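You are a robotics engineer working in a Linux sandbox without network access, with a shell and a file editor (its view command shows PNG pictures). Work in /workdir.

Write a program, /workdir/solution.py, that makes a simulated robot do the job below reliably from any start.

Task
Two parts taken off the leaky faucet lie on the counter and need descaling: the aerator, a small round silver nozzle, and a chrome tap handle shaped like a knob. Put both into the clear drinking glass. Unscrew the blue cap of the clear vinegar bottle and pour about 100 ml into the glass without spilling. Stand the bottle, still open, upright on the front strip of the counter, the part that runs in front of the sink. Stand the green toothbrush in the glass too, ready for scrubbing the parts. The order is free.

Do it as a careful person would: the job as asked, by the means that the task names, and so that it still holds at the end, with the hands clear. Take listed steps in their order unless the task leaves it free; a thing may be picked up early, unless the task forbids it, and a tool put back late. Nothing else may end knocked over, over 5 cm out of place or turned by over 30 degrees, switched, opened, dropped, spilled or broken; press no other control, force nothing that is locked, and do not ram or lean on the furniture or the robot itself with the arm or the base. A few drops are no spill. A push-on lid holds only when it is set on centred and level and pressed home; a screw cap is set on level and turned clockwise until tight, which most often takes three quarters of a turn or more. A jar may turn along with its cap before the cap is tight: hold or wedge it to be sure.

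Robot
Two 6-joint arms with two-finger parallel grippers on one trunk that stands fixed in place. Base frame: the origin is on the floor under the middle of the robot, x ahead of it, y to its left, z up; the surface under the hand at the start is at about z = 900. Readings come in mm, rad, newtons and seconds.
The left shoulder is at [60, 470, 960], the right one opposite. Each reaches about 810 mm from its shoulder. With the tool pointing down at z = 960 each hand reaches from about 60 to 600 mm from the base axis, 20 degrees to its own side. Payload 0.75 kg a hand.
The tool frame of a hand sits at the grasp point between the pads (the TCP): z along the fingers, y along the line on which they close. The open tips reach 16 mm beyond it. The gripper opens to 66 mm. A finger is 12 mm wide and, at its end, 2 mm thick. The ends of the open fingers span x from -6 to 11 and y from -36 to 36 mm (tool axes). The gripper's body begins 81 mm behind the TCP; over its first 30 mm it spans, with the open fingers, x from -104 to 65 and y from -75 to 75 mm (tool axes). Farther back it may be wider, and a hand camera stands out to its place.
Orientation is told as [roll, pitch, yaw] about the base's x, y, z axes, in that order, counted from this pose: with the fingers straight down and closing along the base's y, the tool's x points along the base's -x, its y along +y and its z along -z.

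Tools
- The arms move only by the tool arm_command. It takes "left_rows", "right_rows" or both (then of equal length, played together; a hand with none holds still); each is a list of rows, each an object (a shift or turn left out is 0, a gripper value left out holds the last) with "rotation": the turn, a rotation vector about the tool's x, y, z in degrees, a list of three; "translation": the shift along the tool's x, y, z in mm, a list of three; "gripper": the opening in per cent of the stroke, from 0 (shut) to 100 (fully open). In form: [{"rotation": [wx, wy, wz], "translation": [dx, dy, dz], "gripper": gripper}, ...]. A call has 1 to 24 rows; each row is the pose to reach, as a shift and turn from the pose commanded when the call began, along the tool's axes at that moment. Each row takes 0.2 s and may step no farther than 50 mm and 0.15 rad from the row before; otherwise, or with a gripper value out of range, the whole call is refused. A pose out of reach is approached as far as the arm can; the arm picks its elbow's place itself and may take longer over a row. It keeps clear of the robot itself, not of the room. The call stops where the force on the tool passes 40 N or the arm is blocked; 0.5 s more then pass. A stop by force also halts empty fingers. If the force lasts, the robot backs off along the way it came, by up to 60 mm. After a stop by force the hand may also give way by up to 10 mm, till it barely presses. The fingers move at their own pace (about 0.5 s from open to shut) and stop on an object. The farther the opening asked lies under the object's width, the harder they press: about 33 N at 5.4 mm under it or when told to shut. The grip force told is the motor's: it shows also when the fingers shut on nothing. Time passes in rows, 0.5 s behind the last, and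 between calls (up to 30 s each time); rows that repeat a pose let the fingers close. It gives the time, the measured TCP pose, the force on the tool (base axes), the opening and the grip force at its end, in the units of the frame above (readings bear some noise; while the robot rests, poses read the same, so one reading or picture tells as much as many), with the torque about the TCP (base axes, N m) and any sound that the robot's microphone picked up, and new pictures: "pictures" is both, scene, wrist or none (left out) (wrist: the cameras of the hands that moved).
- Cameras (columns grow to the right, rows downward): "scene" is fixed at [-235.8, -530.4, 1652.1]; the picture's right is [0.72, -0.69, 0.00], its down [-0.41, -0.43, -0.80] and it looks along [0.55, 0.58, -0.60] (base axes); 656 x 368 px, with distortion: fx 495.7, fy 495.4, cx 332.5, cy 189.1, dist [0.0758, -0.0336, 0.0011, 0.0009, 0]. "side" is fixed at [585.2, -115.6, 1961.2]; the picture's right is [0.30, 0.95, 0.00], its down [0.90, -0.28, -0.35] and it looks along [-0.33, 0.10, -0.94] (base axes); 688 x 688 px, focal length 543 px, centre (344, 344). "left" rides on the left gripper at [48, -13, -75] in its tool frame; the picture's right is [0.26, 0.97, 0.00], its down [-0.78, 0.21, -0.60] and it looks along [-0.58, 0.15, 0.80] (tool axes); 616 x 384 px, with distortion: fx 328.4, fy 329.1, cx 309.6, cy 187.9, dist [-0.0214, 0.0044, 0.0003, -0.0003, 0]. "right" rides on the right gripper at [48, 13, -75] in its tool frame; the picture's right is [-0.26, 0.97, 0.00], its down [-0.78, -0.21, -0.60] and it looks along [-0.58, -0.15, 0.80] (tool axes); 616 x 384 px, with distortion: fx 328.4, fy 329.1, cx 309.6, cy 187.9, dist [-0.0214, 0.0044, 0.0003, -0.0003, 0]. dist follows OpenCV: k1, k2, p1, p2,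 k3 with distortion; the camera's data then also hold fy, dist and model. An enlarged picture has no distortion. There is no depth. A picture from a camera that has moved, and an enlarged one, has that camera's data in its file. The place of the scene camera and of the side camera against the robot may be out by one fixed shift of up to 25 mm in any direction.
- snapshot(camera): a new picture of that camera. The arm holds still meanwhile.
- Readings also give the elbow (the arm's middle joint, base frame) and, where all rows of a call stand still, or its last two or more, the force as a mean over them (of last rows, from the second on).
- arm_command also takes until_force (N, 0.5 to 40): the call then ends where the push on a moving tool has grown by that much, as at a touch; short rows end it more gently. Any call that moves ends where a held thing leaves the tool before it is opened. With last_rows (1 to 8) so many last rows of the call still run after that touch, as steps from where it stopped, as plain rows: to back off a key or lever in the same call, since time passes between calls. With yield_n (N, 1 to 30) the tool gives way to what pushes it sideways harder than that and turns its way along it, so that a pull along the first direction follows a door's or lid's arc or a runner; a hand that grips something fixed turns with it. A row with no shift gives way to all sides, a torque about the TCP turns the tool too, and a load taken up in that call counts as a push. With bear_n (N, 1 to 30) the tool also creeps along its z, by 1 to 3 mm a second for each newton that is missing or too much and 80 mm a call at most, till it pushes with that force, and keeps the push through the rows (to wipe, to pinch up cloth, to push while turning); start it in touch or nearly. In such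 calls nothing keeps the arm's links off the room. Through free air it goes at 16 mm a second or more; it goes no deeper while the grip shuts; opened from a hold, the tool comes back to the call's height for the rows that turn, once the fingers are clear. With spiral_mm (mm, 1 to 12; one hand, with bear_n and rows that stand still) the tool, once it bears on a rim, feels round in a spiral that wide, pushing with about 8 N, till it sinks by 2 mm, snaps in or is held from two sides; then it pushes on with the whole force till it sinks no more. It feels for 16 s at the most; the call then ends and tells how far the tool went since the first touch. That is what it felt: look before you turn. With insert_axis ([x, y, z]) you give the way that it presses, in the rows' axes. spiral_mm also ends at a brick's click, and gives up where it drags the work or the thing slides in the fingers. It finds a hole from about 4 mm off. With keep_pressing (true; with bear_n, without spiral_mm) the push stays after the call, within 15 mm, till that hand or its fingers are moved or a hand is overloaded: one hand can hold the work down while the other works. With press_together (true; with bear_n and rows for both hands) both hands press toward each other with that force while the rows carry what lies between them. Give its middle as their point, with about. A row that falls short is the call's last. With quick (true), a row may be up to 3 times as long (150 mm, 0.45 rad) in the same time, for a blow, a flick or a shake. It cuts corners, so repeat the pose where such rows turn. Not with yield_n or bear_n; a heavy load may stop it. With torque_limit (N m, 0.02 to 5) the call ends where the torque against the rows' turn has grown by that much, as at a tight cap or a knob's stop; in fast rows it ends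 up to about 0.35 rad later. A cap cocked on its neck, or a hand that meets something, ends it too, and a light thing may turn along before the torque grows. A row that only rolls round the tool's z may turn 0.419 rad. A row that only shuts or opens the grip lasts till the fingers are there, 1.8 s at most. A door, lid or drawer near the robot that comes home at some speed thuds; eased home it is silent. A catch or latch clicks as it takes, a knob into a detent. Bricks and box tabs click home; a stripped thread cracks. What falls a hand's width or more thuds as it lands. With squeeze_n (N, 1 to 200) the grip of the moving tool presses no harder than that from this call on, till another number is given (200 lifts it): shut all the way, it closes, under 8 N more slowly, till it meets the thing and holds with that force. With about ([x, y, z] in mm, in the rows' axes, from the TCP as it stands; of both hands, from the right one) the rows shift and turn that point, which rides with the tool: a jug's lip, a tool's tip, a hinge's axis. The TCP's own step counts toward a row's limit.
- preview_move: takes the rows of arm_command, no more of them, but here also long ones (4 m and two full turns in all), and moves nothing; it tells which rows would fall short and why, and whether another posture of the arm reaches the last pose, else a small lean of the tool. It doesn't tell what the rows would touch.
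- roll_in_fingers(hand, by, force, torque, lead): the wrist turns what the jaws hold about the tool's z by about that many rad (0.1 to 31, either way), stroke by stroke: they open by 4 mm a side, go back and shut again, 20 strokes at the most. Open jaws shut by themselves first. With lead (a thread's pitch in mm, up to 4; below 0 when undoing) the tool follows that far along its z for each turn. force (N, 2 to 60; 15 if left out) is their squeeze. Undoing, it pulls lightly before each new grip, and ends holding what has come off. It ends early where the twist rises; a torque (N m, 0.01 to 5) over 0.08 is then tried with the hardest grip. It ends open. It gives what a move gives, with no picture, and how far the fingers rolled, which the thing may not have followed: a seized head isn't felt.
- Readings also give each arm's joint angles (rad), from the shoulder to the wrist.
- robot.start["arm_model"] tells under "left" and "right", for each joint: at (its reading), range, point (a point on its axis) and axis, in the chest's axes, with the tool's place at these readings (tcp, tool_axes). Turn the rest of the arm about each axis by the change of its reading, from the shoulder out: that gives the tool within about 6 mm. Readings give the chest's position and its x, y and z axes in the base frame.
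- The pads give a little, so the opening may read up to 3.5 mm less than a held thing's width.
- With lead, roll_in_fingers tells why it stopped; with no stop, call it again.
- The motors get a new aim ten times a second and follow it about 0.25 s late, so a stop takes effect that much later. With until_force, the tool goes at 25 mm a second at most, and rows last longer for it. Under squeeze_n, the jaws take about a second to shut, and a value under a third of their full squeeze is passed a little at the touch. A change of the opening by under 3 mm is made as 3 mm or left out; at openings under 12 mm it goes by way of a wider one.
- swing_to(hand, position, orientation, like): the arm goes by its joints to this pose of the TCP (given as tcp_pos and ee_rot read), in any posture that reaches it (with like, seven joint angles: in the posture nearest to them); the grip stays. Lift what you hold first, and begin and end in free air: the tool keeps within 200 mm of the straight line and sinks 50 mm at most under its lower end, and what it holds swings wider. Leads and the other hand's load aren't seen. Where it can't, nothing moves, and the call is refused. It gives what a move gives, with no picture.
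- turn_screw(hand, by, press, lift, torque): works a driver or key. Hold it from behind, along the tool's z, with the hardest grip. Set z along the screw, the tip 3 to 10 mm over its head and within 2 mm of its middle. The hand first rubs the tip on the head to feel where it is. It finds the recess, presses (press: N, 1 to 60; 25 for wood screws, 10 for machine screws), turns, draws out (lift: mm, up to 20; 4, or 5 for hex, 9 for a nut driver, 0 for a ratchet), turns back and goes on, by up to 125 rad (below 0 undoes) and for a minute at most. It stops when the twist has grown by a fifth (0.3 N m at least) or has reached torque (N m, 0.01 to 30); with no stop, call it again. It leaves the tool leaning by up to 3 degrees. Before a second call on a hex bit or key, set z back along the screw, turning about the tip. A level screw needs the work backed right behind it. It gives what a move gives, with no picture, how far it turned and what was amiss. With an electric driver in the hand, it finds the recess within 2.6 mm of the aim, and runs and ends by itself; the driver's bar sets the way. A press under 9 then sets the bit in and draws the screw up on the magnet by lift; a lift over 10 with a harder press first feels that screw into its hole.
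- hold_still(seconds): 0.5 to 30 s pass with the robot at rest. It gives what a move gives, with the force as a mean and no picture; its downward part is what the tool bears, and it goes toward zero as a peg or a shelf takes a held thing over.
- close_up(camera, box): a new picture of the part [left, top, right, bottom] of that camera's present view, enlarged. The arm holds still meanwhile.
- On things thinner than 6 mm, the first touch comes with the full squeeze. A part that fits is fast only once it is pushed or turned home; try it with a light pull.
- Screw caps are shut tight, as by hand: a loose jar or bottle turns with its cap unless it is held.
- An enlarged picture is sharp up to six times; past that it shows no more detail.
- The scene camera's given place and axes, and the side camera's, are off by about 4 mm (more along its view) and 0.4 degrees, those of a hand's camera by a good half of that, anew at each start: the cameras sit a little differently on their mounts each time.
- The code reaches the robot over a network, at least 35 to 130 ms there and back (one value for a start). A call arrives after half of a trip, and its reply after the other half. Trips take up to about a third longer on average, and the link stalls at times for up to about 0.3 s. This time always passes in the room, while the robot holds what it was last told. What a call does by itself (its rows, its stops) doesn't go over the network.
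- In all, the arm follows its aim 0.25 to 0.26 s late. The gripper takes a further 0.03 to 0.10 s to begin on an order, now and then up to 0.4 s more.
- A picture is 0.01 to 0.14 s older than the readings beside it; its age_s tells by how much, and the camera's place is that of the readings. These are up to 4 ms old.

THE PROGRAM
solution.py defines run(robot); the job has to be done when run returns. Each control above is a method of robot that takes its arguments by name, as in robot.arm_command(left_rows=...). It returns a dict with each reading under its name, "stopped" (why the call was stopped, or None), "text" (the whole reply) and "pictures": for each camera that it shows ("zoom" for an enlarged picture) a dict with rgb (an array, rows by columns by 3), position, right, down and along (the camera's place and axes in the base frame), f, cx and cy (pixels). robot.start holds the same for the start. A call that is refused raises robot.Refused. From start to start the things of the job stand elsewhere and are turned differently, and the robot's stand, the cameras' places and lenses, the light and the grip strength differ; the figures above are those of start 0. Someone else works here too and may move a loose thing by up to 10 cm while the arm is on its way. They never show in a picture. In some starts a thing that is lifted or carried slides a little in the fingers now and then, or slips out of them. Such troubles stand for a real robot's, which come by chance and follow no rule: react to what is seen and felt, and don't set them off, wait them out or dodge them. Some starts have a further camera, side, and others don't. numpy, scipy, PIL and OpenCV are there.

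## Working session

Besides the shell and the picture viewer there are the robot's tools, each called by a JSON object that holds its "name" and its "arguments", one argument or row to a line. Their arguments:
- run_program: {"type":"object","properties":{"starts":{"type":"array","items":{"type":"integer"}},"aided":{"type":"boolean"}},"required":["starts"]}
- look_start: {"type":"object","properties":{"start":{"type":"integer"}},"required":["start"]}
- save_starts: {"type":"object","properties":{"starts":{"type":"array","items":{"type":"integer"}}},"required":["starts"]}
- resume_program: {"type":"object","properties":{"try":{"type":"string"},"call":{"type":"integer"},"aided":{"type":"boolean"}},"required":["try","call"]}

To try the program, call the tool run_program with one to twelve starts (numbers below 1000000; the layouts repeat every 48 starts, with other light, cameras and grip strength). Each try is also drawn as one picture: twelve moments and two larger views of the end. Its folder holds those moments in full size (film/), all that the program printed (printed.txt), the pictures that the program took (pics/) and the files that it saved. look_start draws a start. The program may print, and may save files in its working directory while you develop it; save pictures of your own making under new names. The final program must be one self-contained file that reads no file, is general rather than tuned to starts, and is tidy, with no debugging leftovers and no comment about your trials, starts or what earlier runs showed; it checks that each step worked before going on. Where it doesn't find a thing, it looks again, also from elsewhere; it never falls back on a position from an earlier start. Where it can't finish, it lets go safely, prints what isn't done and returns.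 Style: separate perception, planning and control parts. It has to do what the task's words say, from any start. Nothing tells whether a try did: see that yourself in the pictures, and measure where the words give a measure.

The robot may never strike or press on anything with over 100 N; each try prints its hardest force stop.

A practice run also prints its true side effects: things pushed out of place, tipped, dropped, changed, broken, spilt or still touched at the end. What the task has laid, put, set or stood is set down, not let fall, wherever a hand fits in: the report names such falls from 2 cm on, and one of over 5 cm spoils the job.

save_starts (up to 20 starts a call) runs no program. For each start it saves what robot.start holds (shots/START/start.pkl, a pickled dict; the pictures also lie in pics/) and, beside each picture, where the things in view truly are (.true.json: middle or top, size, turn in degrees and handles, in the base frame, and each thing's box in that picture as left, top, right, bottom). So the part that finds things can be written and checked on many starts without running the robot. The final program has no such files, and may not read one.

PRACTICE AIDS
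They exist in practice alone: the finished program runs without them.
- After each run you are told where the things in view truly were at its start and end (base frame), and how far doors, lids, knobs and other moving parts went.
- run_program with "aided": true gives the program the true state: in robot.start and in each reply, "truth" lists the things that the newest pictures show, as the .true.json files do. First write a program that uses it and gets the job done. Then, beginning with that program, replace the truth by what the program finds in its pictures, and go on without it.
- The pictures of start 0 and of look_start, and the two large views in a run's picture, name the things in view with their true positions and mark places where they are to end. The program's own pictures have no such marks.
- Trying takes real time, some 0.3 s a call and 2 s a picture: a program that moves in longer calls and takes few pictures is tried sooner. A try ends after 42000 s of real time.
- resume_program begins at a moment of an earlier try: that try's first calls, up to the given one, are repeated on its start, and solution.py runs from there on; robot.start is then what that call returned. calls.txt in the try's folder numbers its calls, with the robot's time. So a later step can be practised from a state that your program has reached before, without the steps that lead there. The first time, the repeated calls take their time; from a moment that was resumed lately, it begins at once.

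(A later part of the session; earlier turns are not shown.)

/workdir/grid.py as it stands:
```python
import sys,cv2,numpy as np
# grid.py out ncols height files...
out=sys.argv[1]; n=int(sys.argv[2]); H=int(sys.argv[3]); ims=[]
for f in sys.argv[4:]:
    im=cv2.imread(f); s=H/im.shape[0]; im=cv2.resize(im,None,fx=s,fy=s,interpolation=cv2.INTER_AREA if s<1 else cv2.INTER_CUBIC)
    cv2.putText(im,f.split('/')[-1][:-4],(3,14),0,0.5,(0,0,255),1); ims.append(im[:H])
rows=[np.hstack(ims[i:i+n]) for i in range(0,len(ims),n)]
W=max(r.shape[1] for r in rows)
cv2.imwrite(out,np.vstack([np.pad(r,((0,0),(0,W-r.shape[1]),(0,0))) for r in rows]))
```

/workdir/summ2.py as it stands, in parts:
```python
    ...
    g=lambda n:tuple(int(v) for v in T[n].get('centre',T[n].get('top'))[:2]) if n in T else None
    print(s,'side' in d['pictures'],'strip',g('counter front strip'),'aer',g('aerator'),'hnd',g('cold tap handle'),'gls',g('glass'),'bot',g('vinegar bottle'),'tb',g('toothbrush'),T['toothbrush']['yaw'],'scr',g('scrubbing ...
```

View /workdir/v/a.png

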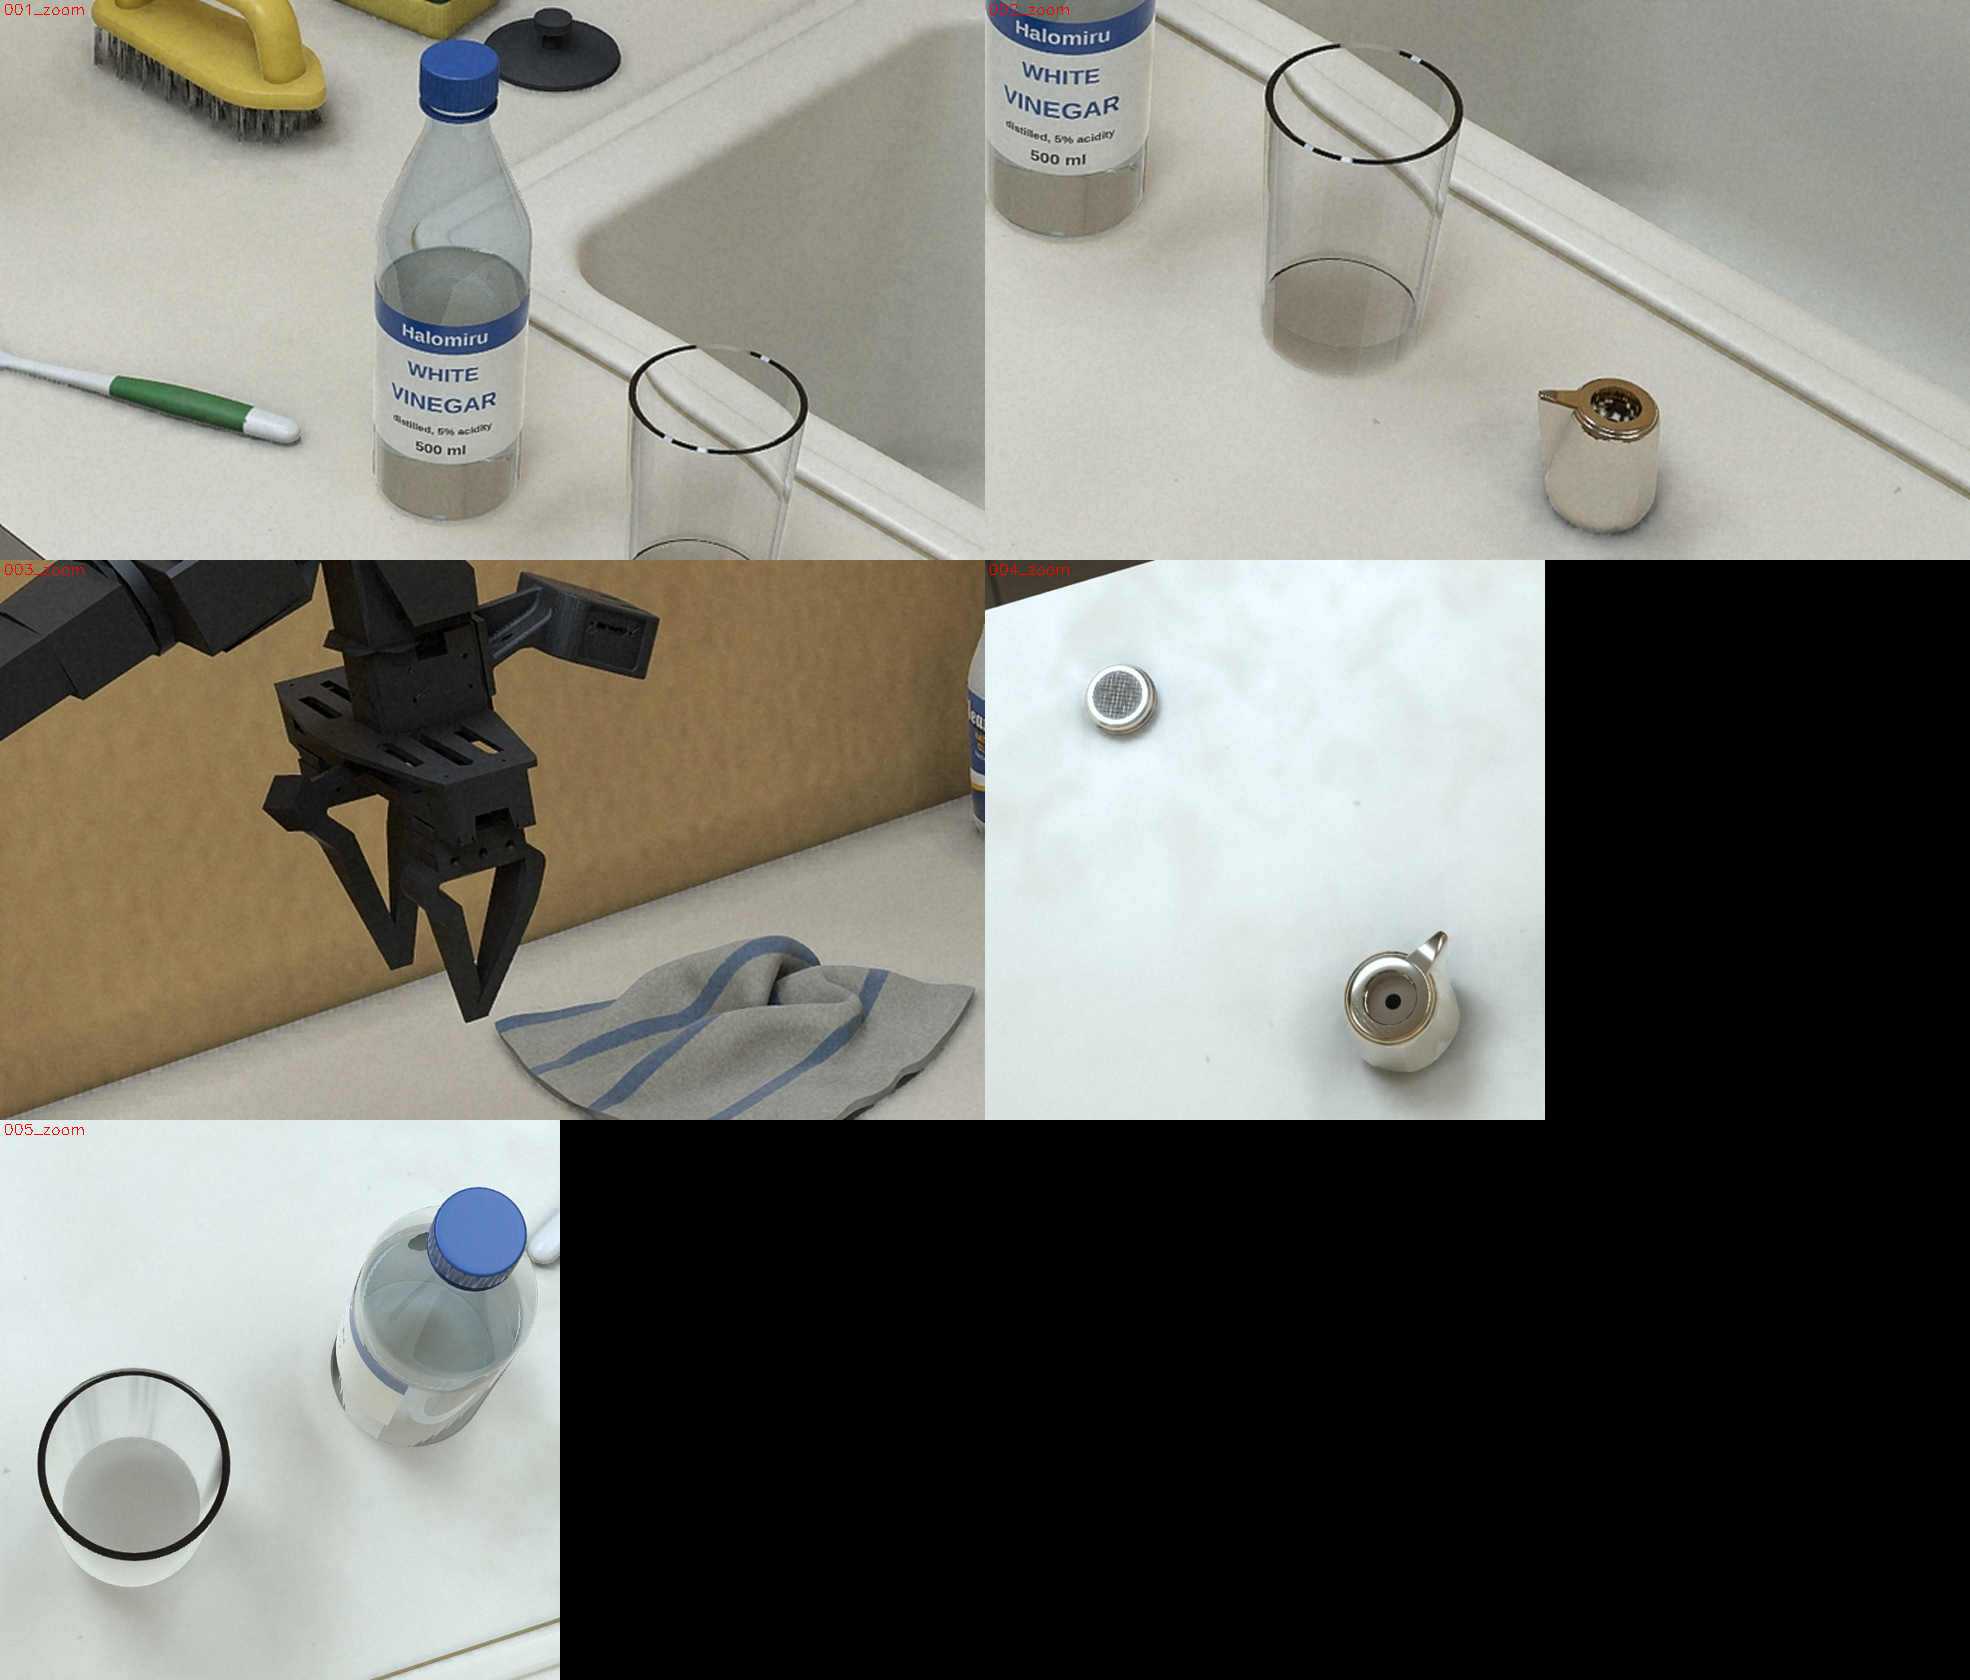

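```bash
cd /workdir; cat > kin.py <<'E'
import numpy as np
from scipy.spatial.transform import Rotation as Rot
R0=np.diag([-1.,1,-1])
def rv(v): return Rot.from_rotvec(v).as_matrix()
def tov(R): return Rot.from_matrix(R).as_rotvec()
def rpy2R(a): return Rot.from_euler('xyz',a).as_matrix()@R0
def R2rpy(R):
    import warnings
    with warnings.catch_warnings():
        warnings.simplefilter('ignore')
        return Rot.from_matrix(R@R0).as_euler('xyz')
def unit(v): v=np.asarray(v,float); return v/np.linalg.norm(v)
def toolR(az,tilt,roll=0):
    "tool leaning by tilt from straight down toward azimuth az, then rolled about its z"
    return rv([0,0,az])@rv([0,-tilt,0])@R0@rv([0,0,roll])
J=[0,1,3,4,5,6]
class Kin:
    def __init__(s,start,side):
        m=start['arm_model'][side]; c=np.array(start['chest position'])
        s.at=np.array(m['at'])[J]; s.rng=np.array(m['range'])[J]
        s.pt=np.array(m['point'])[J]+c; s.ax=np.array([unit(a) for a in np.array(m['axis'])[J]])
        s.p=np.array(m['tcp'])+c; s.R=Rot.from_matrix(np.array(m['tool_axes']).T).as_matrix()
        s.sh=s.pt[1]
    def chain(s,q):
        Rs=Rot.from_rotvec(s.ax*(np.asarray(q)-s.at)[:,None]).as_matrix()
        R=np.eye(3); t=np.zeros(3); P=[];A=[]
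        for i in range(6):
            P.append(R@s.pt[i]+t); A.append(R@s.ax[i])
            t=t+R@(s.pt[i]-Rs[i]@s.pt[i]); R=R@Rs[i]
        return R@s.p+t,R@s.R,np.array(P),np.array(A)
    def fk(s,q): return s.chain(q)[:2]
    def ik(s,p,R,q0,it=60):
        q=np.array(q0,float)
        for k in range(it):
            pp,RR,P,A=s.chain(q)
            e=np.r_[p-pp,200*tov(R@RR.T)]
            if np.linalg.norm(e)<0.05: break
            Jm=np.vstack([np.cross(A,pp-P).T,200*A.T])
            dq=Jm.T@np.linalg.solve(Jm@Jm.T+25*np.eye(6),e)
            q=np.clip(q+dq*min(1,0.4/np.abs(dq).max()),s.rng[:,0],s.rng[:,1])
        return q,np.linalg.norm(e)
E
cat > reach.py <<'E'
import pickle,json,glob,os,numpy as np
L={}
for s in range(48):
    T={}
    for f in glob.glob(f'shots/{s}/pics/*.true.json'):
        for t in json.load(open(f))['things']: T[t['name']]=t
    L[s]=T
    o=[]
    for n in ['aerator','cold tap handle','glass','vinegar bottle','toothbrush']:
        c=np.array(T[n]['centre'][:2]); o.append('%s L%3d R%3d'%(n[:4],np.linalg.norm(c-[60,470]),np.linalg.norm(c-[60,-470])))
    c=lambda n:np.array(T[n]['centre'][:2])
    print(s,' | '.join(o),'g-b %d g-a %d g-h %d a-h %d'%tuple(np.linalg.norm(c(a)-c(b)) for a,b in [('glass','vinegar bottle'),('glass','aerator'),('glass','cold tap handle'),('aerator','cold tap handle')]))
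pickle.dump(L,open('layouts.pkl','wb'))
E
python3 reach.py
```

```text
0 aera L763 R317 | cold L752 R463 | glas L652 R551 | vine L538 R640 | toot L381 R743 g-b 130 g-a 236 g-h 122 a-h 148
1 aera L797 R569 | cold L759 R437 | glas L568 R589 | vine L510 R691 | toot L365 R793 g-b 107 g-a 229 g-h 218 a-h 138
2 aera L720 R547 | cold L573 R470 | glas L567 R621 | vine L462 R738 | toot L296 R827 g-b 142 g-a 160 g-h 166 a-h 202
3 aera L802 R474 | cold L690 R462 | glas L676 R569 | vine L531 R682 | toot L500 R809 g-b 170 g-a 152 g-h 107 a-h 115
4 aera L800 R566 | cold L588 R541 | glas L697 R581 | vine L599 R651 | toot L380 R781 g-b 115 g-a 103 g-h 127 a-h 219
5 aera L695 R471 | cold L792 R430 | glas L627 R601 | vine L443 R697 | toot L406 R859 g-b 190 g-a 135 g-h 220 a-h 99
6 aera L696 R411 | cold L656 R479 | glas L567 R585 | vine L510 R686 | toot L345 R888 g-b 105 g-a 186 g-h 119 a-h 69
7 aera L684 R454 | cold L767 R336 | glas L588 R585 | vine L538 R706 | toot L392 R720 g-b 123 g-a 142 g-h 268 a-h 126
8 aera L541 R523 | cold L689 R387 | glas L699 R552 | vine L449 R774 | toot L290 R895 g-b 312 g-a 180 g-h 175 a-h 163
9 aera L709 R588 | cold L785 R514 | glas L641 R517 | vine L528 R643 | toot L353 R755 g-b 148 g-a 108 g-h 145 a-h 104
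10 aera L763 R490 | cold L885 R519 | glas L644 R586 | vine L617 R775 | toot L420 R813 g-b 190 g-a 144 g-h 250 a-h 124
11 aera L846 R321 | cold L794 R507 | glas L610 R480 | vine L657 R608 | toot L349 R873 g-b 154 g-a 251 g-h 198 a-h 190
12 aera L820 R394 | cold L663 R380 | glas L665 R617 | vine L547 R579 | toot L378 R707 g-b 135 g-a 259 g-h 252 a-h 173
13 aera L901 R512 | cold L825 R511 | glas L691 R670 | vine L579 R736 | toot L507 R901 g-b 130 g-a 277 g-h 212 a-h 76
14 aera L968 R414 | cold L865 R302 | glas L773 R581 | vine L657 R601 | toot L485 R743 g-b 116 g-a 277 g-h 291 a-h 143
15 aera L861 R480 | cold L675 R523 | glas L731 R604 | vine L548 R737 | toot L373 R785 g-b 222 g-a 184 g-h 103 a-h 188
16 aera L633 R552 | cold L611 R426 | glas L565 R615 | vine L448 R704 | toot L400 R817 g-b 130 g-a 83 g-h 195 a-h 153
17 aera L830 R353 | cold L639 R434 | glas L677 R494 | vine L519 R661 | toot L464 R762 g-b 203 g-a 188 g-h 89 a-h 191
18 aera L1017 R576 | cold L746 R555 | glas L818 R689 | vine L635 R710 | toot L462 R882 g-b 188 g-a 271 g-h 145 a-h 273
19 aera L759 R608 | cold L895 R509 | glas L804 R538 | vine L548 R799 | toot L540 R947 g-b 370 g-a 85 g-h 100 a-h 179
20 aera L896 R465 | cold L722 R523 | glas L843 R582 | vine L700 R664 | toot L466 R872 g-b 173 g-a 137 g-h 132 a-h 183
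21 aera L578 R536 | cold L735 R506 | glas L656 R575 | vine L508 R686 | toot L446 R962 g-b 169 g-a 100 g-h 98 a-h 157
22 aera L822 R537 | cold L831 R353 | glas L695 R603 | vine L595 R669 | toot L402 R780 g-b 116 g-a 143 g-h 272 a-h 183
23 aera L585 R493 | cold L737 R420 | glas L695 R534 | vine L410 R749 | toot L366 R1033 g-b 322 g-a 138 g-h 115 a-h 152
24 aera L654 R415 | cold L690 R455 | glas L671 R608 | vine L539 R661 | toot L446 R896 g-b 136 g-a 207 g-h 153 a-h 70
25 aera L898 R338 | cold L707 R346 | glas L646 R566 | vine L523 R641 | toot L346 R786 g-b 131 g-a 321 g-h 220 a-h 195
26 aera L826 R450 | cold L699 R530 | glas L618 R593 | vine L488 R724 | toot L322 R926 g-b 168 g-a 240 g-h 95 a-h 145
27 aera L798 R487 | cold L781 R394 | glas L914 R556 | vine L679 R618 | toot L489 R806 g-b 249 g-a 127 g-h 204 a-h 96
28 aera L865 R522 | cold L694 R474 | glas L581 R584 | vine L521 R677 | toot L551 R801 g-b 100 g-a 286 g-h 139 a-h 179
29 aera L677 R578 | cold L781 R429 | glas L645 R505 | vine L587 R688 | toot L419 R1008 g-b 185 g-a 88 g-h 143 a-h 171
30 aera L713 R509 | cold L839 R528 | glas L686 R594 | vine L588 R742 | toot L514 R770 g-b 174 g-a 86 g-h 166 a-h 127
31 aera L864 R365 | cold L698 R363 | glas L652 R558 | vine L511 R692 | toot L377 R885 g-b 177 g-a 268 g-h 196 a-h 172
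32 aera L842 R572 | cold L560 R700 | glas L690 R574 | vine L533 R793 | toot L388 R910 g-b 263 g-a 151 g-h 172 a-h 310
33 aera L811 R453 | cold L839 R565 | glas L700 R535 | vine L606 R662 | toot L509 R798 g-b 149 g-a 133 g-h 142 a-h 112
34 aera L714 R339 | cold L801 R310 | glas L653 R577 | vine L438 R741 | toot L380 R689 g-b 246 g-a 239 g-h 279 a-h 87
35 aera L764 R414 | cold L606 R449 | glas L570 R712 | vine L492 R671 | toot L308 R983 g-b 96 g-a 333 g-h 268 a-h 161
36 aera L706 R451 | cold L848 R392 | glas L709 R571 | vine L556 R600 | toot L378 R900 g-b 152 g-a 122 g-h 220 a-h 146
37 aera L902 R393 | cold L788 R408 | glas L642 R600 | vine L508 R736 | toot L391 R912 g-b 179 g-a 324 g-h 224 a-h 114
38 aera L739 R565 | cold L792 R408 | glas L633 R627 | vine L586 R729 | toot L487 R797 g-b 109 g-a 119 g-h 253 a-h 161
39 aera L918 R524 | cold L803 R446 | glas L828 R590 | vine L549 R715 | toot L372 R833 g-b 307 g-a 124 g-h 144 a-h 133
40 aera L678 R501 | cold L637 R475 | glas L458 R668 | vine L539 R697 | toot L341 R1034 g-b 95 g-a 241 g-h 222 a-h 58
41 aera L919 R450 | cold L880 R489 | glas L870 R653 | vine L710 R740 | toot L489 R902 g-b 201 g-a 225 g-h 170 a-h 60
42 aera L723 R381 | cold L810 R335 | glas L687 R557 | vine L537 R595 | toot L354 R875 g-b 149 g-a 175 g-h 236 a-h 88
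43 aera L740 R365 | cold L835 R286 | glas L646 R525 | vine L567 R657 | toot L289 R855 g-b 141 g-a 166 g-h 271 a-h 108
44 aera L828 R463 | cold L760 R348 | glas L642 R497 | vine L600 R614 | toot L332 R868 g-b 117 g-a 185 g-h 164 a-h 143
45 aera L896 R419 | cold L714 R391 | glas L605 R522 | vine L572 R673 | toot L397 R870 g-b 150 g-a 296 g-h 145 a-h 190
46 aera L838 R329 | cold L696 R440 | glas L599 R580 | vine L531 R670 | toot L514 R746 g-b 101 g-a 311 g-h 151 a-h 161
47 aera L886 R442 | cold L619 R434 | glas L708 R524 | vine L520 R682 | toot L431 R890 g-b 225 g-a 194 g-h 157 a-h 276
```

```bash
cd /workdir; cat > dev.py <<'E'
import numpy as np, pickle, json
from kin import *
np.set_printoptions(precision=1,suppress=True,linewidth=160)
from scipy.spatial.transform import Slerp
class Rig:
    def __init__(s,robot):
        s.robot=robot; s.last=dict(robot.start); s.log=[]; s.npic=0
        st=robot.start if 'arm_model' in robot.start else pickle.load(open('/workdir/shots/0/start.pkl','rb'))
        s.arm={h:Arm(s,h,st) for h in('left','right')}
        s.truth={}; s.note('start',robot.start)
    def note(s,tag,r):
        for t in r.get('truth',[]) or []: s.truth[t['name']]=t
        s.last.update({k:v for k,v in r.items() if k!='pictures'})
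        e={k:v for k,v in s.last.items() if k not in('pictures','text','arm_model')}; e['tag']=tag; e['truth']=r.get('truth')
        e['pictures']={c:{k:v for k,v in p.items()} for c,p in (r.get('pictures') or {}).items()}
        s.log.append(e); return r
    def call(s,name,tag=None,**k): return s.note(tag or name,getattr(s.robot,name)(**k))
    def zoom(s,cam,box,tag=None): return s.call('close_up',tag or 'zoom:'+cam,camera=cam,box=[float(b) for b in box])['pictures']['zoom']
    def snap(s,cam,tag=None): return s.call('snapshot',tag or 'snap:'+cam,camera=cam)['pictures'][cam]
    def save(s): pickle.dump(s.log,open('log.pkl','wb'))
    def T(s,n): return np.array(s.truth[n]['centre'])
class Arm:
    def __init__(s,rig,h,st):
        s.rig=rig; s.h=h; s.k=Kin(st,h); s.cp,s.cR=s.pose()
    def pose(s): return np.array(s.rig.last[s.h+'_tcp_pos']),rpy2R(s.rig.last[s.h+'_ee_rot'])
    def q(s): return np.array(s.rig.last[s.h+'_joint angles'])[J]
    def force(s): return np.array(s.rig.last[s.h+'_wrist_force'])
    def width(s): return s.rig.last[s.h+'_grip_width']
    def az(s,p): return np.arctan2(p[1]-s.k.sh[1],p[0]-s.k.sh[0])
    def solve(s,p,R,roll=0):
        z=R[:,2]; w=p-200*z; az=s.az(w); best=None
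        for q3,q4 in((0,np.arcsin(np.clip(-z[2],-1,1))+0.05),(0,-0.6),(1.2,0.8),(-1.2,0.8)):
          for r in (roll,):
            q0=np.array([az*s.k.ax[0][2],0,1.5,q3,q4,r]); q,e=s.k.ik(p,R,q0)
            if e<1: return q
        return None
    def swing(s,p,R,q=None):
        k={}
        if q is None: q=s.solve(p,R)
        if q is not None: k['like']=[float(x) for x in np.insert(q,2,0)]
        r=s.rig.call('swing_to',hand=s.h,position=[float(x) for x in p],orientation=[float(x) for x in R2rpy(R)],**k)
        s.cp,s.cR=np.array(p,float),R; s.rep('swing',r); return r
    def rep(s,t,r):
        p,R=s.pose()
        print(s.h,t,'t=%.1f'%r['clock'],'p',p,'err',p-s.cp,np.degrees(tov(R@s.cR.T)),'F',s.force(),'M',s.rig.last[s.h+'_moment'],'w',s.width(),s.rig.last[s.h+'_gripper_force'],'STOP '+str(r['stopped']) if r['stopped'] else '', r.get('sound',''))
    def rows(s,poses,grip=None,**k):
        rows=[]
        for p,R in poses:
            row={'translation':[float(x) for x in s.cR.T@(p-s.cp)],'rotation':[float(x) for x in np.degrees(tov(s.cR.T@R))]}
            if grip is not None: row['gripper']=float(np.clip(grip/66*100,0,100))
            rows.append(row)
        r=s.rig.call('arm_command',**{s.h+'_rows':rows},**k)
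        s.cp,s.cR=poses[-1]; s.rep('rows',r)
        if r['stopped']: s.cp,s.cR=s.pose()
        return r
    def move(s,p=None,R=None,step=30,rstep=0.12,grip=None,hold=0,**k):
        p=s.cp if p is None else np.array(p,float); R=s.cR if R is None else R
        v=tov(R@s.cR.T); n=max(1,int(np.ceil(max(np.linalg.norm(p-s.cp)/step,np.linalg.norm(v)/rstep))))
        P=[(s.cp+(p-s.cp)*i/n,rv(v*i/n)@s.cR) for i in range(1,n+1)]; P+=[P[-1]]*hold
        for i in range(0,len(P),24):
            r=s.rows(P[i:i+24],grip,**k)
            if r['stopped']: break
        return r
    def grip(s,w,**k): return s.move(grip=w,hold=2,**k)
    def settle(s,p,n=2):
        for i in range(n):
            e=np.array(p)-s.pose()[0]
            if np.linalg.norm(e)<1.5: break
            s.move(s.cp+e)
def proj(pic,X):
    d=np.atleast_2d(X)-pic['position']; z=d@pic['along']; x=d@pic['right']/z; y=d@pic['down']/z
    if 'dist' in pic:
        k1,k2,p1,p2,k3=pic['dist']; r=x*x+y*y; c=1+k1*r+k2*r*r+k3*r**3
        x,y=x*c+2*p1*x*y+p2*(r+2*x*x),y*c+p1*(r+2*y*y)+2*p2*x*y
    u=np.c_[pic['f']*x+pic['cx'],pic.get('fy',pic['f'])*y+pic['cy']]
    return u if np.ndim(X)>1 else u[0]
def boxat(pic,X,half):
    u=proj(pic,X); r=half*pic['f']/np.linalg.norm(X-pic['position']); H,W=pic['rgb'].shape[:2]
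    return [max(0,u[0]-r),max(0,u[1]-r),min(W,u[0]+r),min(H,u[1]+r)]
E
cat > solution.py <<'E'
import sys; sys.path.insert(0,'/workdir')
from dev import *
def run(robot):
    g=Rig(robot); L,R=g.arm['left'],g.arm['right']
    r=robot.preview_move(left_rows=[{'translation':[0,0,0]},{'translation':[-600,0,0]}]); print(r)
    r=L.move(); print(r['text']); print(list(r))
    r=L.move(L.cp+[0,0,50]); 
    # left hand vertical, right hand looks at it level
    p=np.array([330,100,1200.]); 
    r=L.swing(p,toolR(L.az(p),0)); print(r['text'])
    print(robot.preview_move(left_rows=[{'translation':[0,0,0]}]))
    L.grip(25)
    p2=np.array([250,-150,1260.])
    R.swing(p2,toolR(np.radians(70),np.radians(54)))
    pic=g.snap('right'); g.zoom('right',boxat(pic,p+[0,0,50],90))
    L.move(R=toolR(np.radians(70),0),rstep=0.14)
    pic=g.snap('right'); g.zoom('right',boxat(pic,p+[0,0,50],90))
    L.move(R=toolR(np.radians(-20),0),rstep=0.14)
    pic=g.snap('right'); g.zoom('right',boxat(pic,p+[0,0,50],90))
    L.grip(66);g.zoom('left',[0,0,616,384])
    L.grip(0);g.zoom('left',[0,0,616,384])
    g.save()
E
```

```text
(no output)
```

{"name": "run_program", "arguments": {
  "starts": [0],
  "aided": true
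}}

```text
start 0: the program crashed; ended at 2 s after 4 calls; force stops 0; side effects: none; picture: runs/005_start0/film.png
truly, at the start (base frame, mm): aerator middle [295.0, -256.0, 905.0], turned 157.0 degrees; glass middle [434.0, -65.0, 955.0], turned -43.0 degrees; cold tap handle middle [427.0, -187.0, 924.0], turned 129.0 degrees; vinegar bottle middle [413.0, 64.0, 1009.0], turned -51.0 degrees; counter front strip top [385.0, -100.0, 900.0], turned -90.0 degrees; toothbrush middle [345.0, 217.0, 908.0], turned 114.0 degrees; scrubbing brush middle [560.0, 388.0, 942.0], turned -87.0 degrees; vinegar bottle cap middle [413.0, 64.0, 1113.0], turned -51.0 degrees
truly, at the end (base frame, mm): aerator middle [295.0, -256.0, 905.0], turned 157.0 degrees; glass middle [434.0, -65.0, 955.0], turned -43.0 degrees; cold tap handle middle [427.0, -187.0, 924.0], turned 129.0 degrees; vinegar bottle middle [413.0, 64.0, 1009.0], turned -51.0 degrees; counter front strip top [385.0, -100.0, 900.0], turned -90.0 degrees; toothbrush middle [345.0, 217.0, 908.0], turned 114.0 degrees; scrubbing brush middle [560.0, 388.0, 942.0], turned -87.0 degrees; vinegar bottle cap middle [413.0, 64.0, 1113.0], turned -51.0 degrees
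.3  470.2 1157.7] err [0. 0. 0.] [0. 0. 0.] F [-1.  -0.2 -1.4] M [-0.03, 0.15, -0.01] w 65.9 0.0  
clock: 1.0
left_tcp_pos: [300.3, 470.2, 1157.7]
left_ee_rot: [0.002, 0.009, 0.002]
left_wrist_force: [-1.0, -0.2, -1.4]
left_mean force: [-1.38, -0.11, -0.86]
left_moment: [-0.03, 0.15, -0.01]
left_grip_width: 65.9
left_gripper_force: 0.0
left_joint angles: [0.0, -0.335, 0.0, 1.587, -0.002, 1.901, 0.002]
left_elbow: [17.0, 469.9, 1263.0]
right_tcp_pos: [300.2, -470.6, 1158.8]
right_ee_rot: [-0.002, 0.005, 0.0]
right_wrist_force: [0.9, -1.7, 1.0]
right_mean force: [1.13, -0.83, 1.17]
right_moment: [-0.03, 0.07, 0.05]
right_grip_width: 65.9
right_gripper_force: 0.1
right_joint angles: [-0.002, -0.337, 0.0, 1.583, -0.002, 1.901, -0.002]
right_elbow: [17.1, -469.9, 1263.1]
left joints allow a turn about the tool's z of: [2.967, -2.967]
chest position: [0.1, -0.0, 960.0]
chest axes: [[1.0, 0.0, 0.0], [0.0, 1.0, 0.0], [0.0, 0.0, 1.0]]
['stopped', 'text', 'clock', 'left_tcp_pos', 'left_ee_rot', 'left_wrist_force', 'left_mean force', 'left_moment', 'left_grip_width', 'left_gripper_force', 'left_joint angles', 'left_elbow', 'right_tcp_pos', 'right_ee_rot', 'right_wrist_force', 'right_mean force', 'right_moment', 'right_grip_width', 'right_gripper_force', 'right_joint angles', 'right_elbow', "left joints allow a turn about the tool's z of", 'chest position', 'chest axes', 'truth', 'pictures']
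left rows t=2.1 p [ 297.5  469.6 1205.8] err [-2.8 -0.6 -1.9] [ 0.  -0.2  0. ] F [-11.1   1.7 -15.2] M [-0.05, -0.26, -0.02] w 65.9 0.0  
Traceback (most recent call last):
  File "solution.py", line 10, in run
    r=L.swing(p,toolR(L.az(p),0)); print(r['text'])
  File "/workdir/dev.py", line 41, in swing
    r=s.rig.call('swing_to',hand=s.h,position=[float(x) for x in p],orientation=[float(x) for x in R2rpy(R)],**k)
  File "/workdir/dev.py", line 17, in call
    def call(s,name,tag=None,**k): return s.note(tag or name,getattr(s.robot,name)(**k))
                                                             ~~~~~~~~~~~~~~~~~~~~~^^^^^
Refused: it found no way there; nothing moved
```

```bash
cd /workdir; head -c 1200 runs/005_start0/printed.txt; sed -i 's/p=np.array(\[330,100,1200.\])/p=np.array([300,200,1160.])/; s/p2=np.array(\[250,-150,1260.\])/p2=np.array([240,-10,1200.])/; s/r=L.move(); print.*//; s/r=L.swing(p,toolR(L.az(p),0)); print.*/L.swing(p,toolR(L.az(p),0))/' solution.py; cat solution.py
```

```text
{'stopped': None, 'text': 'left hand would fall short: row 2 (row 2: joint 5 at its end (1 is at the shoulder); short by 385.0 mm and 0.0 rad; no clear posture reaches the last pose from here)', 'left hand would fall short': 'row 2 (row 2: joint 5 at its end (1 is at the shoulder); short by 385.0 mm and 0.0 rad; no clear posture reaches the last pose from here)', 'truth': [{'name': 'aerator', 'centre': [295.0, -256.0, 905.0], 'size': [25.0, 25.0, 10.0], 'yaw': 157.0, 'tilt': 0, 'foot_top_z': [900.0, 910.0]}, {'name': 'glass', 'centre': [434.0, -65.0, 955.0], 'size': [72.0, 70.0, 110.0], 'yaw': -43.0, 'tilt': 0, 'foot_top_z': [900.0, 1010.0]}, {'name': 'cold tap handle', 'centre': [427.0, -187.0, 924.0], 'size': [46.0, 38.0, 48.0], 'yaw': 129.0, 'tilt': 0, 'foot_top_z':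 [900.0, 948.0]}, {'name': 'vinegar bottle', 'centre': [413.0, 64.0, 1009.0], 'size': [66.0, 66.0, 218.0], 'yaw': -51.0, 'tilt': 0, 'foot_top_z': [900.0, 1118.0]}, {'name': 'counter front strip', 'top': [385.0, -100.0, 900.0], 'size': [2000.0, 260.0], 'yaw': -90.0}, {'name': 'toothbrush', 'centre': [345.0, 217.0, 908.0], 'size': [190.0, 15.0, 17.0], 'yaw': 114.0, 'tilt': 0, 'foot_top_z': [900.0, 917.0], 'handles': [[3import sys; sys.path.insert(0,'/workdir')
from dev import *
def run(robot):
    g=Rig(robot); L,R=g.arm['left'],g.arm['right']
    r=robot.preview_move(left_rows=[{'translation':[0,0,0]},{'translation':[-600,0,0]}]); print(r)
    
    r=L.move(L.cp+[0,0,50]); 
    # left hand vertical, right hand looks at it level
    p=np.array([300,200,1160.]); 
    L.swing(p,toolR(L.az(p),0))
    print(robot.preview_move(left_rows=[{'translation':[0,0,0]}]))
    L.grip(25)
    p2=np.array([240,-10,1200.])
    R.swing(p2,toolR(np.radians(70),np.radians(54)))
    pic=g.snap('right'); g.zoom('right',boxat(pic,p+[0,0,50],90))
    L.move(R=toolR(np.radians(70),0),rstep=0.14)
    pic=g.snap('right'); g.zoom('right',boxat(pic,p+[0,0,50],90))
    L.move(R=toolR(np.radians(-20),0),rstep=0.14)
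    pic=g.snap('right'); g.zoom('right',boxat(pic,p+[0,0,50],90))
    L.grip(66);g.zoom('left',[0,0,616,384])
    L.grip(0);g.zoom('left',[0,0,616,384])
    g.save()
```

{"name": "run_program", "arguments": {
  "starts": [0],
  "aided": true
}}

```text
start 0: the program ran to its end; ended at 18 s after 18 calls; force stops 0; side effects: none; picture: runs/006_start0/film.png
truly, at the start (base frame, mm): aerator middle [295.0, -256.0, 905.0], turned 157.0 degrees; glass middle [434.0, -65.0, 955.0], turned -43.0 degrees; cold tap handle middle [427.0, -187.0, 924.0], turned 129.0 degrees; vinegar bottle middle [413.0, 64.0, 1009.0], turned -51.0 degrees; counter front strip top [385.0, -100.0, 900.0], turned -90.0 degrees; toothbrush middle [345.0, 217.0, 908.0], turned 114.0 degrees; scrubbing brush middle [560.0, 388.0, 942.0], turned -87.0 degrees; vinegar bottle cap middle [413.0, 64.0, 1113.0], turned -51.0 degrees
truly, at the end (base frame, mm): aerator middle [295.0, -256.0, 905.0], turned 157.0 degrees; glass middle [434.0, -65.0, 955.0], turned -43.0 degrees; cold tap handle middle [427.0, -187.0, 924.0], turned 129.0 degrees; vinegar bottle middle [413.0, 64.0, 1009.0], turned -51.0 degrees; counter front strip top [385.0, -100.0, 900.0], turned -90.0 degrees; toothbrush middle [345.0, 217.0, 908.0], turned 114.0 degrees; vinegar bottle cap middle [413.0, 64.0, 1113.0], turned -51.0 degrees; scrubbing brush middle [560.0, 388.0, 942.0], turned -87.0 degrees
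ttle cap', 'centre': [413.0, 64.0, 1113.0], 'size': [32.0, 32.0, 16.0], 'yaw': -51.0, 'tilt': 0, 'foot_top_z': [1105.0, 1121.0]}], 'pictures': {}}
left rows t=1.2 p [ 298.8  470.1 1205.1] err [-1.5 -0.1 -2.6] [ 0.  -0.1  0. ] F [-10.7  -1.7 -15.4] M [-0.03, -0.21, 0.02] w 65.9 0.0  
left swing t=3.1 p [ 300.1  203.  1155.3] err [ 0.1  3.  -4.7] [1.  0.9 0.2] F [-11.6  13.1 -13.5] M [0.19, 0.2, -0.01] w 65.9 0.0  
{'stopped': None, 'text': 'every row is in reach', 'every row is in reach': '', 'truth': [{'name': 'aerator', 'centre': [295.0, -256.0, 905.0], 'size': [25.0, 25.0, 10.0], 'yaw': 157.0, 'tilt': 0, 'foot_top_z': [900.0, 910.0]}, {'name': 'glass', 'centre': [434.0, -65.0, 955.0], 'size': [72.0, 70.0, 110.0], 'yaw': -43.0, 'tilt': 0, 'foot_top_z': [900.0, 1010.0]}, {'name': 'cold tap handle', 'centre': [427.0, -187.0, 924.0], 'size': [46.0, 38.0, 48.0], 'yaw': 129.0, 'tilt': 0, 'foot_top_z': [900.0, 948.0]}, {'name': 'vinegar bottle', 'centre': [413.0, 64.0, 1009.0], 'size': [66.0, 66.0, 218.0], 'yaw': -51.0, 'tilt': 0, 'foot_top_z': [900.0, 1118.0]}, {'name': 'counter front strip', 'top': [385.0, -100.0, 900.0], 'size': [2000.0, 260.0], 'yaw': -90.0}, {'name': 'toothbrush', 'centre': [345.0, 217.0, 908.0], 'size': [190.0, 15.0, 17.0], 'yaw': 114.0, 'tilt': 0, 'foot_top_z': [900.0, 917.0], 'handles': [[361.0, 182.0, 904.0]]}, {'name': 'vinegar bottle cap', 'centre': [413.0, 64.0, 1113.0], 'size': [32.0, 32.0, 16.0], 'yaw': -51.0, 'tilt': 0, 'foot_top_z': [1105.0, 1121.0]}, {'name': 'scrubbing brush', 'centre': [560.0, 388.0, 942.0], 'size': [163.0, 63.0, 84.0], 'yaw': -87.0, 'tilt': 0, 'foot_top_z': [900.0, 984.0], 'handles': [[559.0, 398.0, 975.0]]}], 'pictures': {}}
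left rows t=5.1 p [ 300.1  200.7 1155.7] err [ 0.1  0.7 -4.3] [0.8 0.7 0.2] F [-10.8  12.7 -13.2] M [-0.12, 0.05, -0.02] w 25.3 0.1  
right swing t=7.3 p [ 240.8  -12.6 1192.3] err [ 0.8 -2.6 -7.7] [-1.1  0.5 -0.5] F [ -3.2 -12.4  -7. ] M [-0.32, 0.13, 0.02] w 65.9 0.1  
left rows t=11.2 p [ 301.   199.5 1155.8] err [ 1.  -0.5 -4.2] [ 0.6  0.4 -0.4] F [-0.3  1.7  1. ] M [0.03, 0.06, -0.03] w 25.3 0.1  
left rows t=14.6 p [ 300.1  198.7 1155.7] err [ 0.1 -1.3 -4.3] [0.5 0.5 0.3] F [ 3.8 -5.6  7.7] M [0.31, 0.16, 0.07] w 25.3 0.0  
left rows t=16.4 p [ 300.2  198.7 1155.6] err [ 0.2 -1.3 -4.4] [0.5 0.5 0.2] F [ 0.2 -0.5  2.2] M [0.11, 0.2, -0.01] w 65.9 0.1  
left rows t=18.2 p [ 300.2  198.6 1155.5] err [ 0.2 -1.4 -4.5] [0.5 0.5 0.2] F [-0.5  0.4  1.8] M [0.11, 0.17, -0.04] w 0.0 25.7
```

```bash
cd /workdir; ls runs/006_start0/pics/*.png; python3 grid.py v/a.png 2 500 $(ls runs/006_start0/pics/*zoom*.png | head -5) $(ls runs/006_start0/pics/*right*.png | tail -1)
```

```text
runs/006_start0/pics/000_left.png
runs/006_start0/pics/000_right.png
runs/006_start0/pics/000_scene.png
runs/006_start0/pics/000_side.png
runs/006_start0/pics/008_right.png
runs/006_start0/pics/009_zoom.png
runs/006_start0/pics/012_right.png
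runs/006_start0/pics/013_zoom.png
runs/006_start0/pics/015_right.png
runs/006_start0/pics/016_zoom.png
runs/006_start0/pics/019_zoom.png
runs/006_start0/pics/021_zoom.png
```

View /workdir/v/a.png

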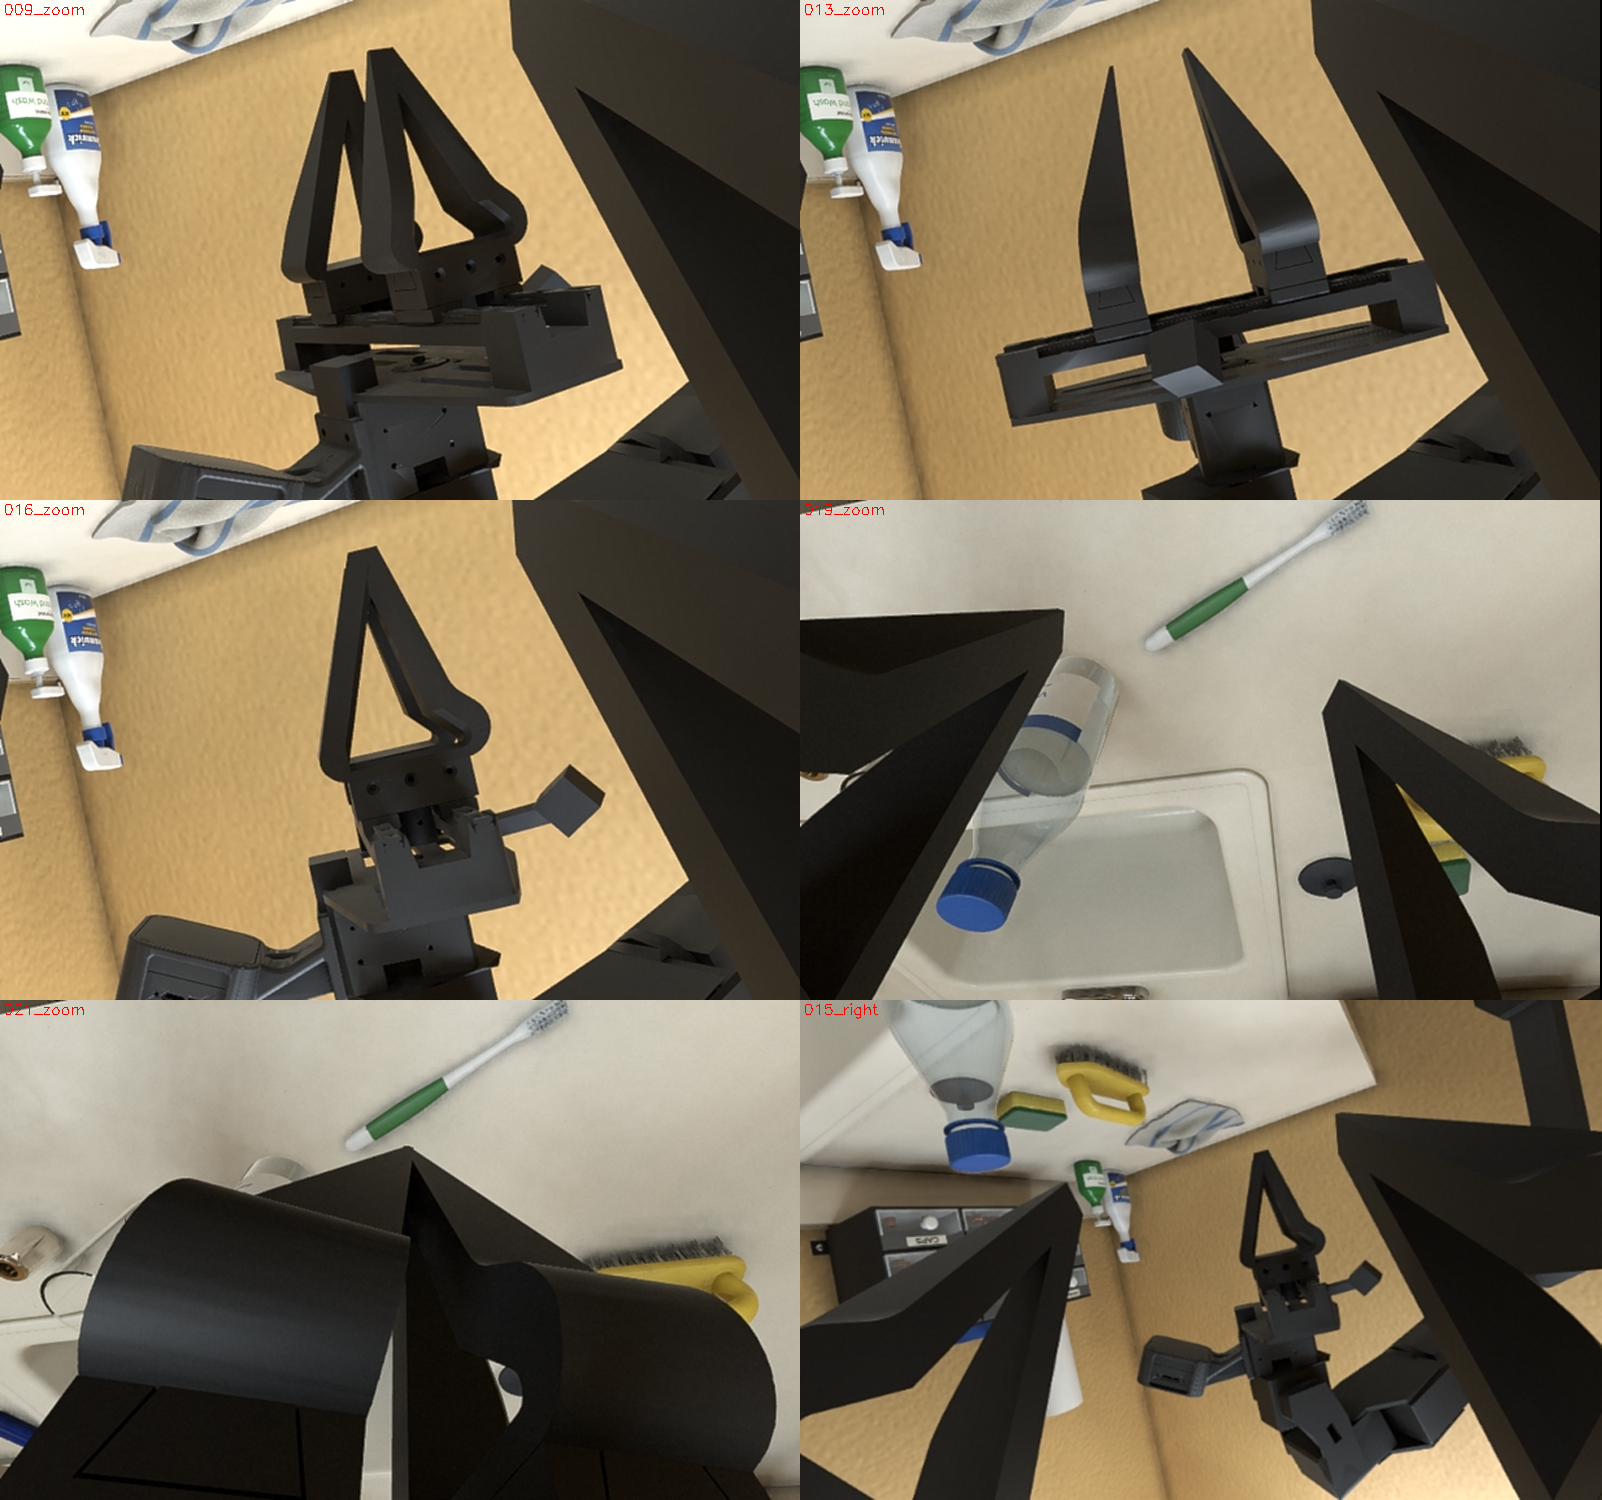

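```bash
cd /workdir; cat >> dev.py <<'E'
def ray(pic,u):
    u=np.atleast_2d(np.array(u,float)); x=(u[:,0]-pic['cx'])/pic['f']; y=(u[:,1]-pic['cy'])/pic.get('fy',pic['f'])
    if 'dist' in pic:
        import cv2
        n=cv2.undistortPoints(np.c_[x,y][:,None],np.eye(3),np.array(pic['dist'],float))[:,0]; x,y=n.T
    return x[:,None]*pic['right']+y[:,None]*pic['down']+pic['along']
def hit(pic,u,p0,n=(0,0,1)):
    d=ray(pic,u); n=np.array(n,float); return pic['position']+d*(((np.array(p0)-pic['position'])@n)/(d@n))[:,None]
def load(run): return pickle.load(open(f'/workdir/runs/{run}/log.pkl','rb'))
E
python3 - <<'E'
from dev import *
log=load('006_start0')
Z=[e for e in log if e['tag']=='zoom:right']
e=Z[2]; pic=e['pictures']['zoom']; p=np.array(e['left_tcp_pos']); R=rpy2R(e['left_ee_rot']); s=pic['rgb'].shape[0]/500
print((pic['position']-p)@R)
for u in [(350,52),(375,47),(320,255),(335,280),(440,192),(460,190),(490,228),(470,255),(570,265),(604,295),(120,480),(145,415)]:
    print(u,(hit(pic,np.array(u)*s,p+R[:,1]*-18,R[:,1])[0]-p)@R)
e=Z[1]; pic=e['pictures']['zoom']; p=np.array(e['left_tcp_pos']); R=rpy2R(e['left_ee_rot'])
print((pic['position']-p)@R)
for u,x in [((312,66),8),((386,48),8),((279,215),30),((335,225),30),((515,215),30),((450,220),30),((295,130),18),((322,130),18),((455,130),18),((415,130),18)]:
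    print(u,(hit(pic,np.array(u)*s,p+R[:,0]*x,R[:,0])[0]-p)@R)
E
```

```text
[  -0.5 -305.5  -46.3]
(350, 52) [ -1.8 -18.   14.4]
(375, 47) [  6.6 -18.   14.2]
(320, 255) [-25.  -18.  -50.5]
(335, 280) [-21.7 -18.  -59.8]
(440, 192) [ 18.  -18.  -37.7]
(460, 190) [ 24.4 -18.  -38.4]
(490, 228) [ 31.3 -18.  -52.5]
(470, 255) [ 23.4 -18.  -60. ]
(570, 265) [ 53.5 -18.  -69.1]
(604, 295) [ 61.9 -18.  -80.6]
(120, 480) [-109.8  -18.  -114.9]
(145, 415) [-96.3 -18.  -93.8]
[306.8  -3.9 -46.6]
(312, 66) [  8.  -15.2  15.2]
(386, 48) [ 8.  11.1 15.4]
(279, 215) [ 30.  -34.5 -34.8]
(335, 225) [ 30.  -17.2 -41.6]
(515, 215) [ 30.   38.5 -49.7]
(450, 220) [ 30.   18.7 -47.3]
(295, 130) [ 18.  -24.7  -7. ]
(322, 130) [ 18.  -15.8  -8.9]
(455, 130) [ 18.   27.1 -18.4]
(415, 130) [ 18.   14.5 -15.6]
```

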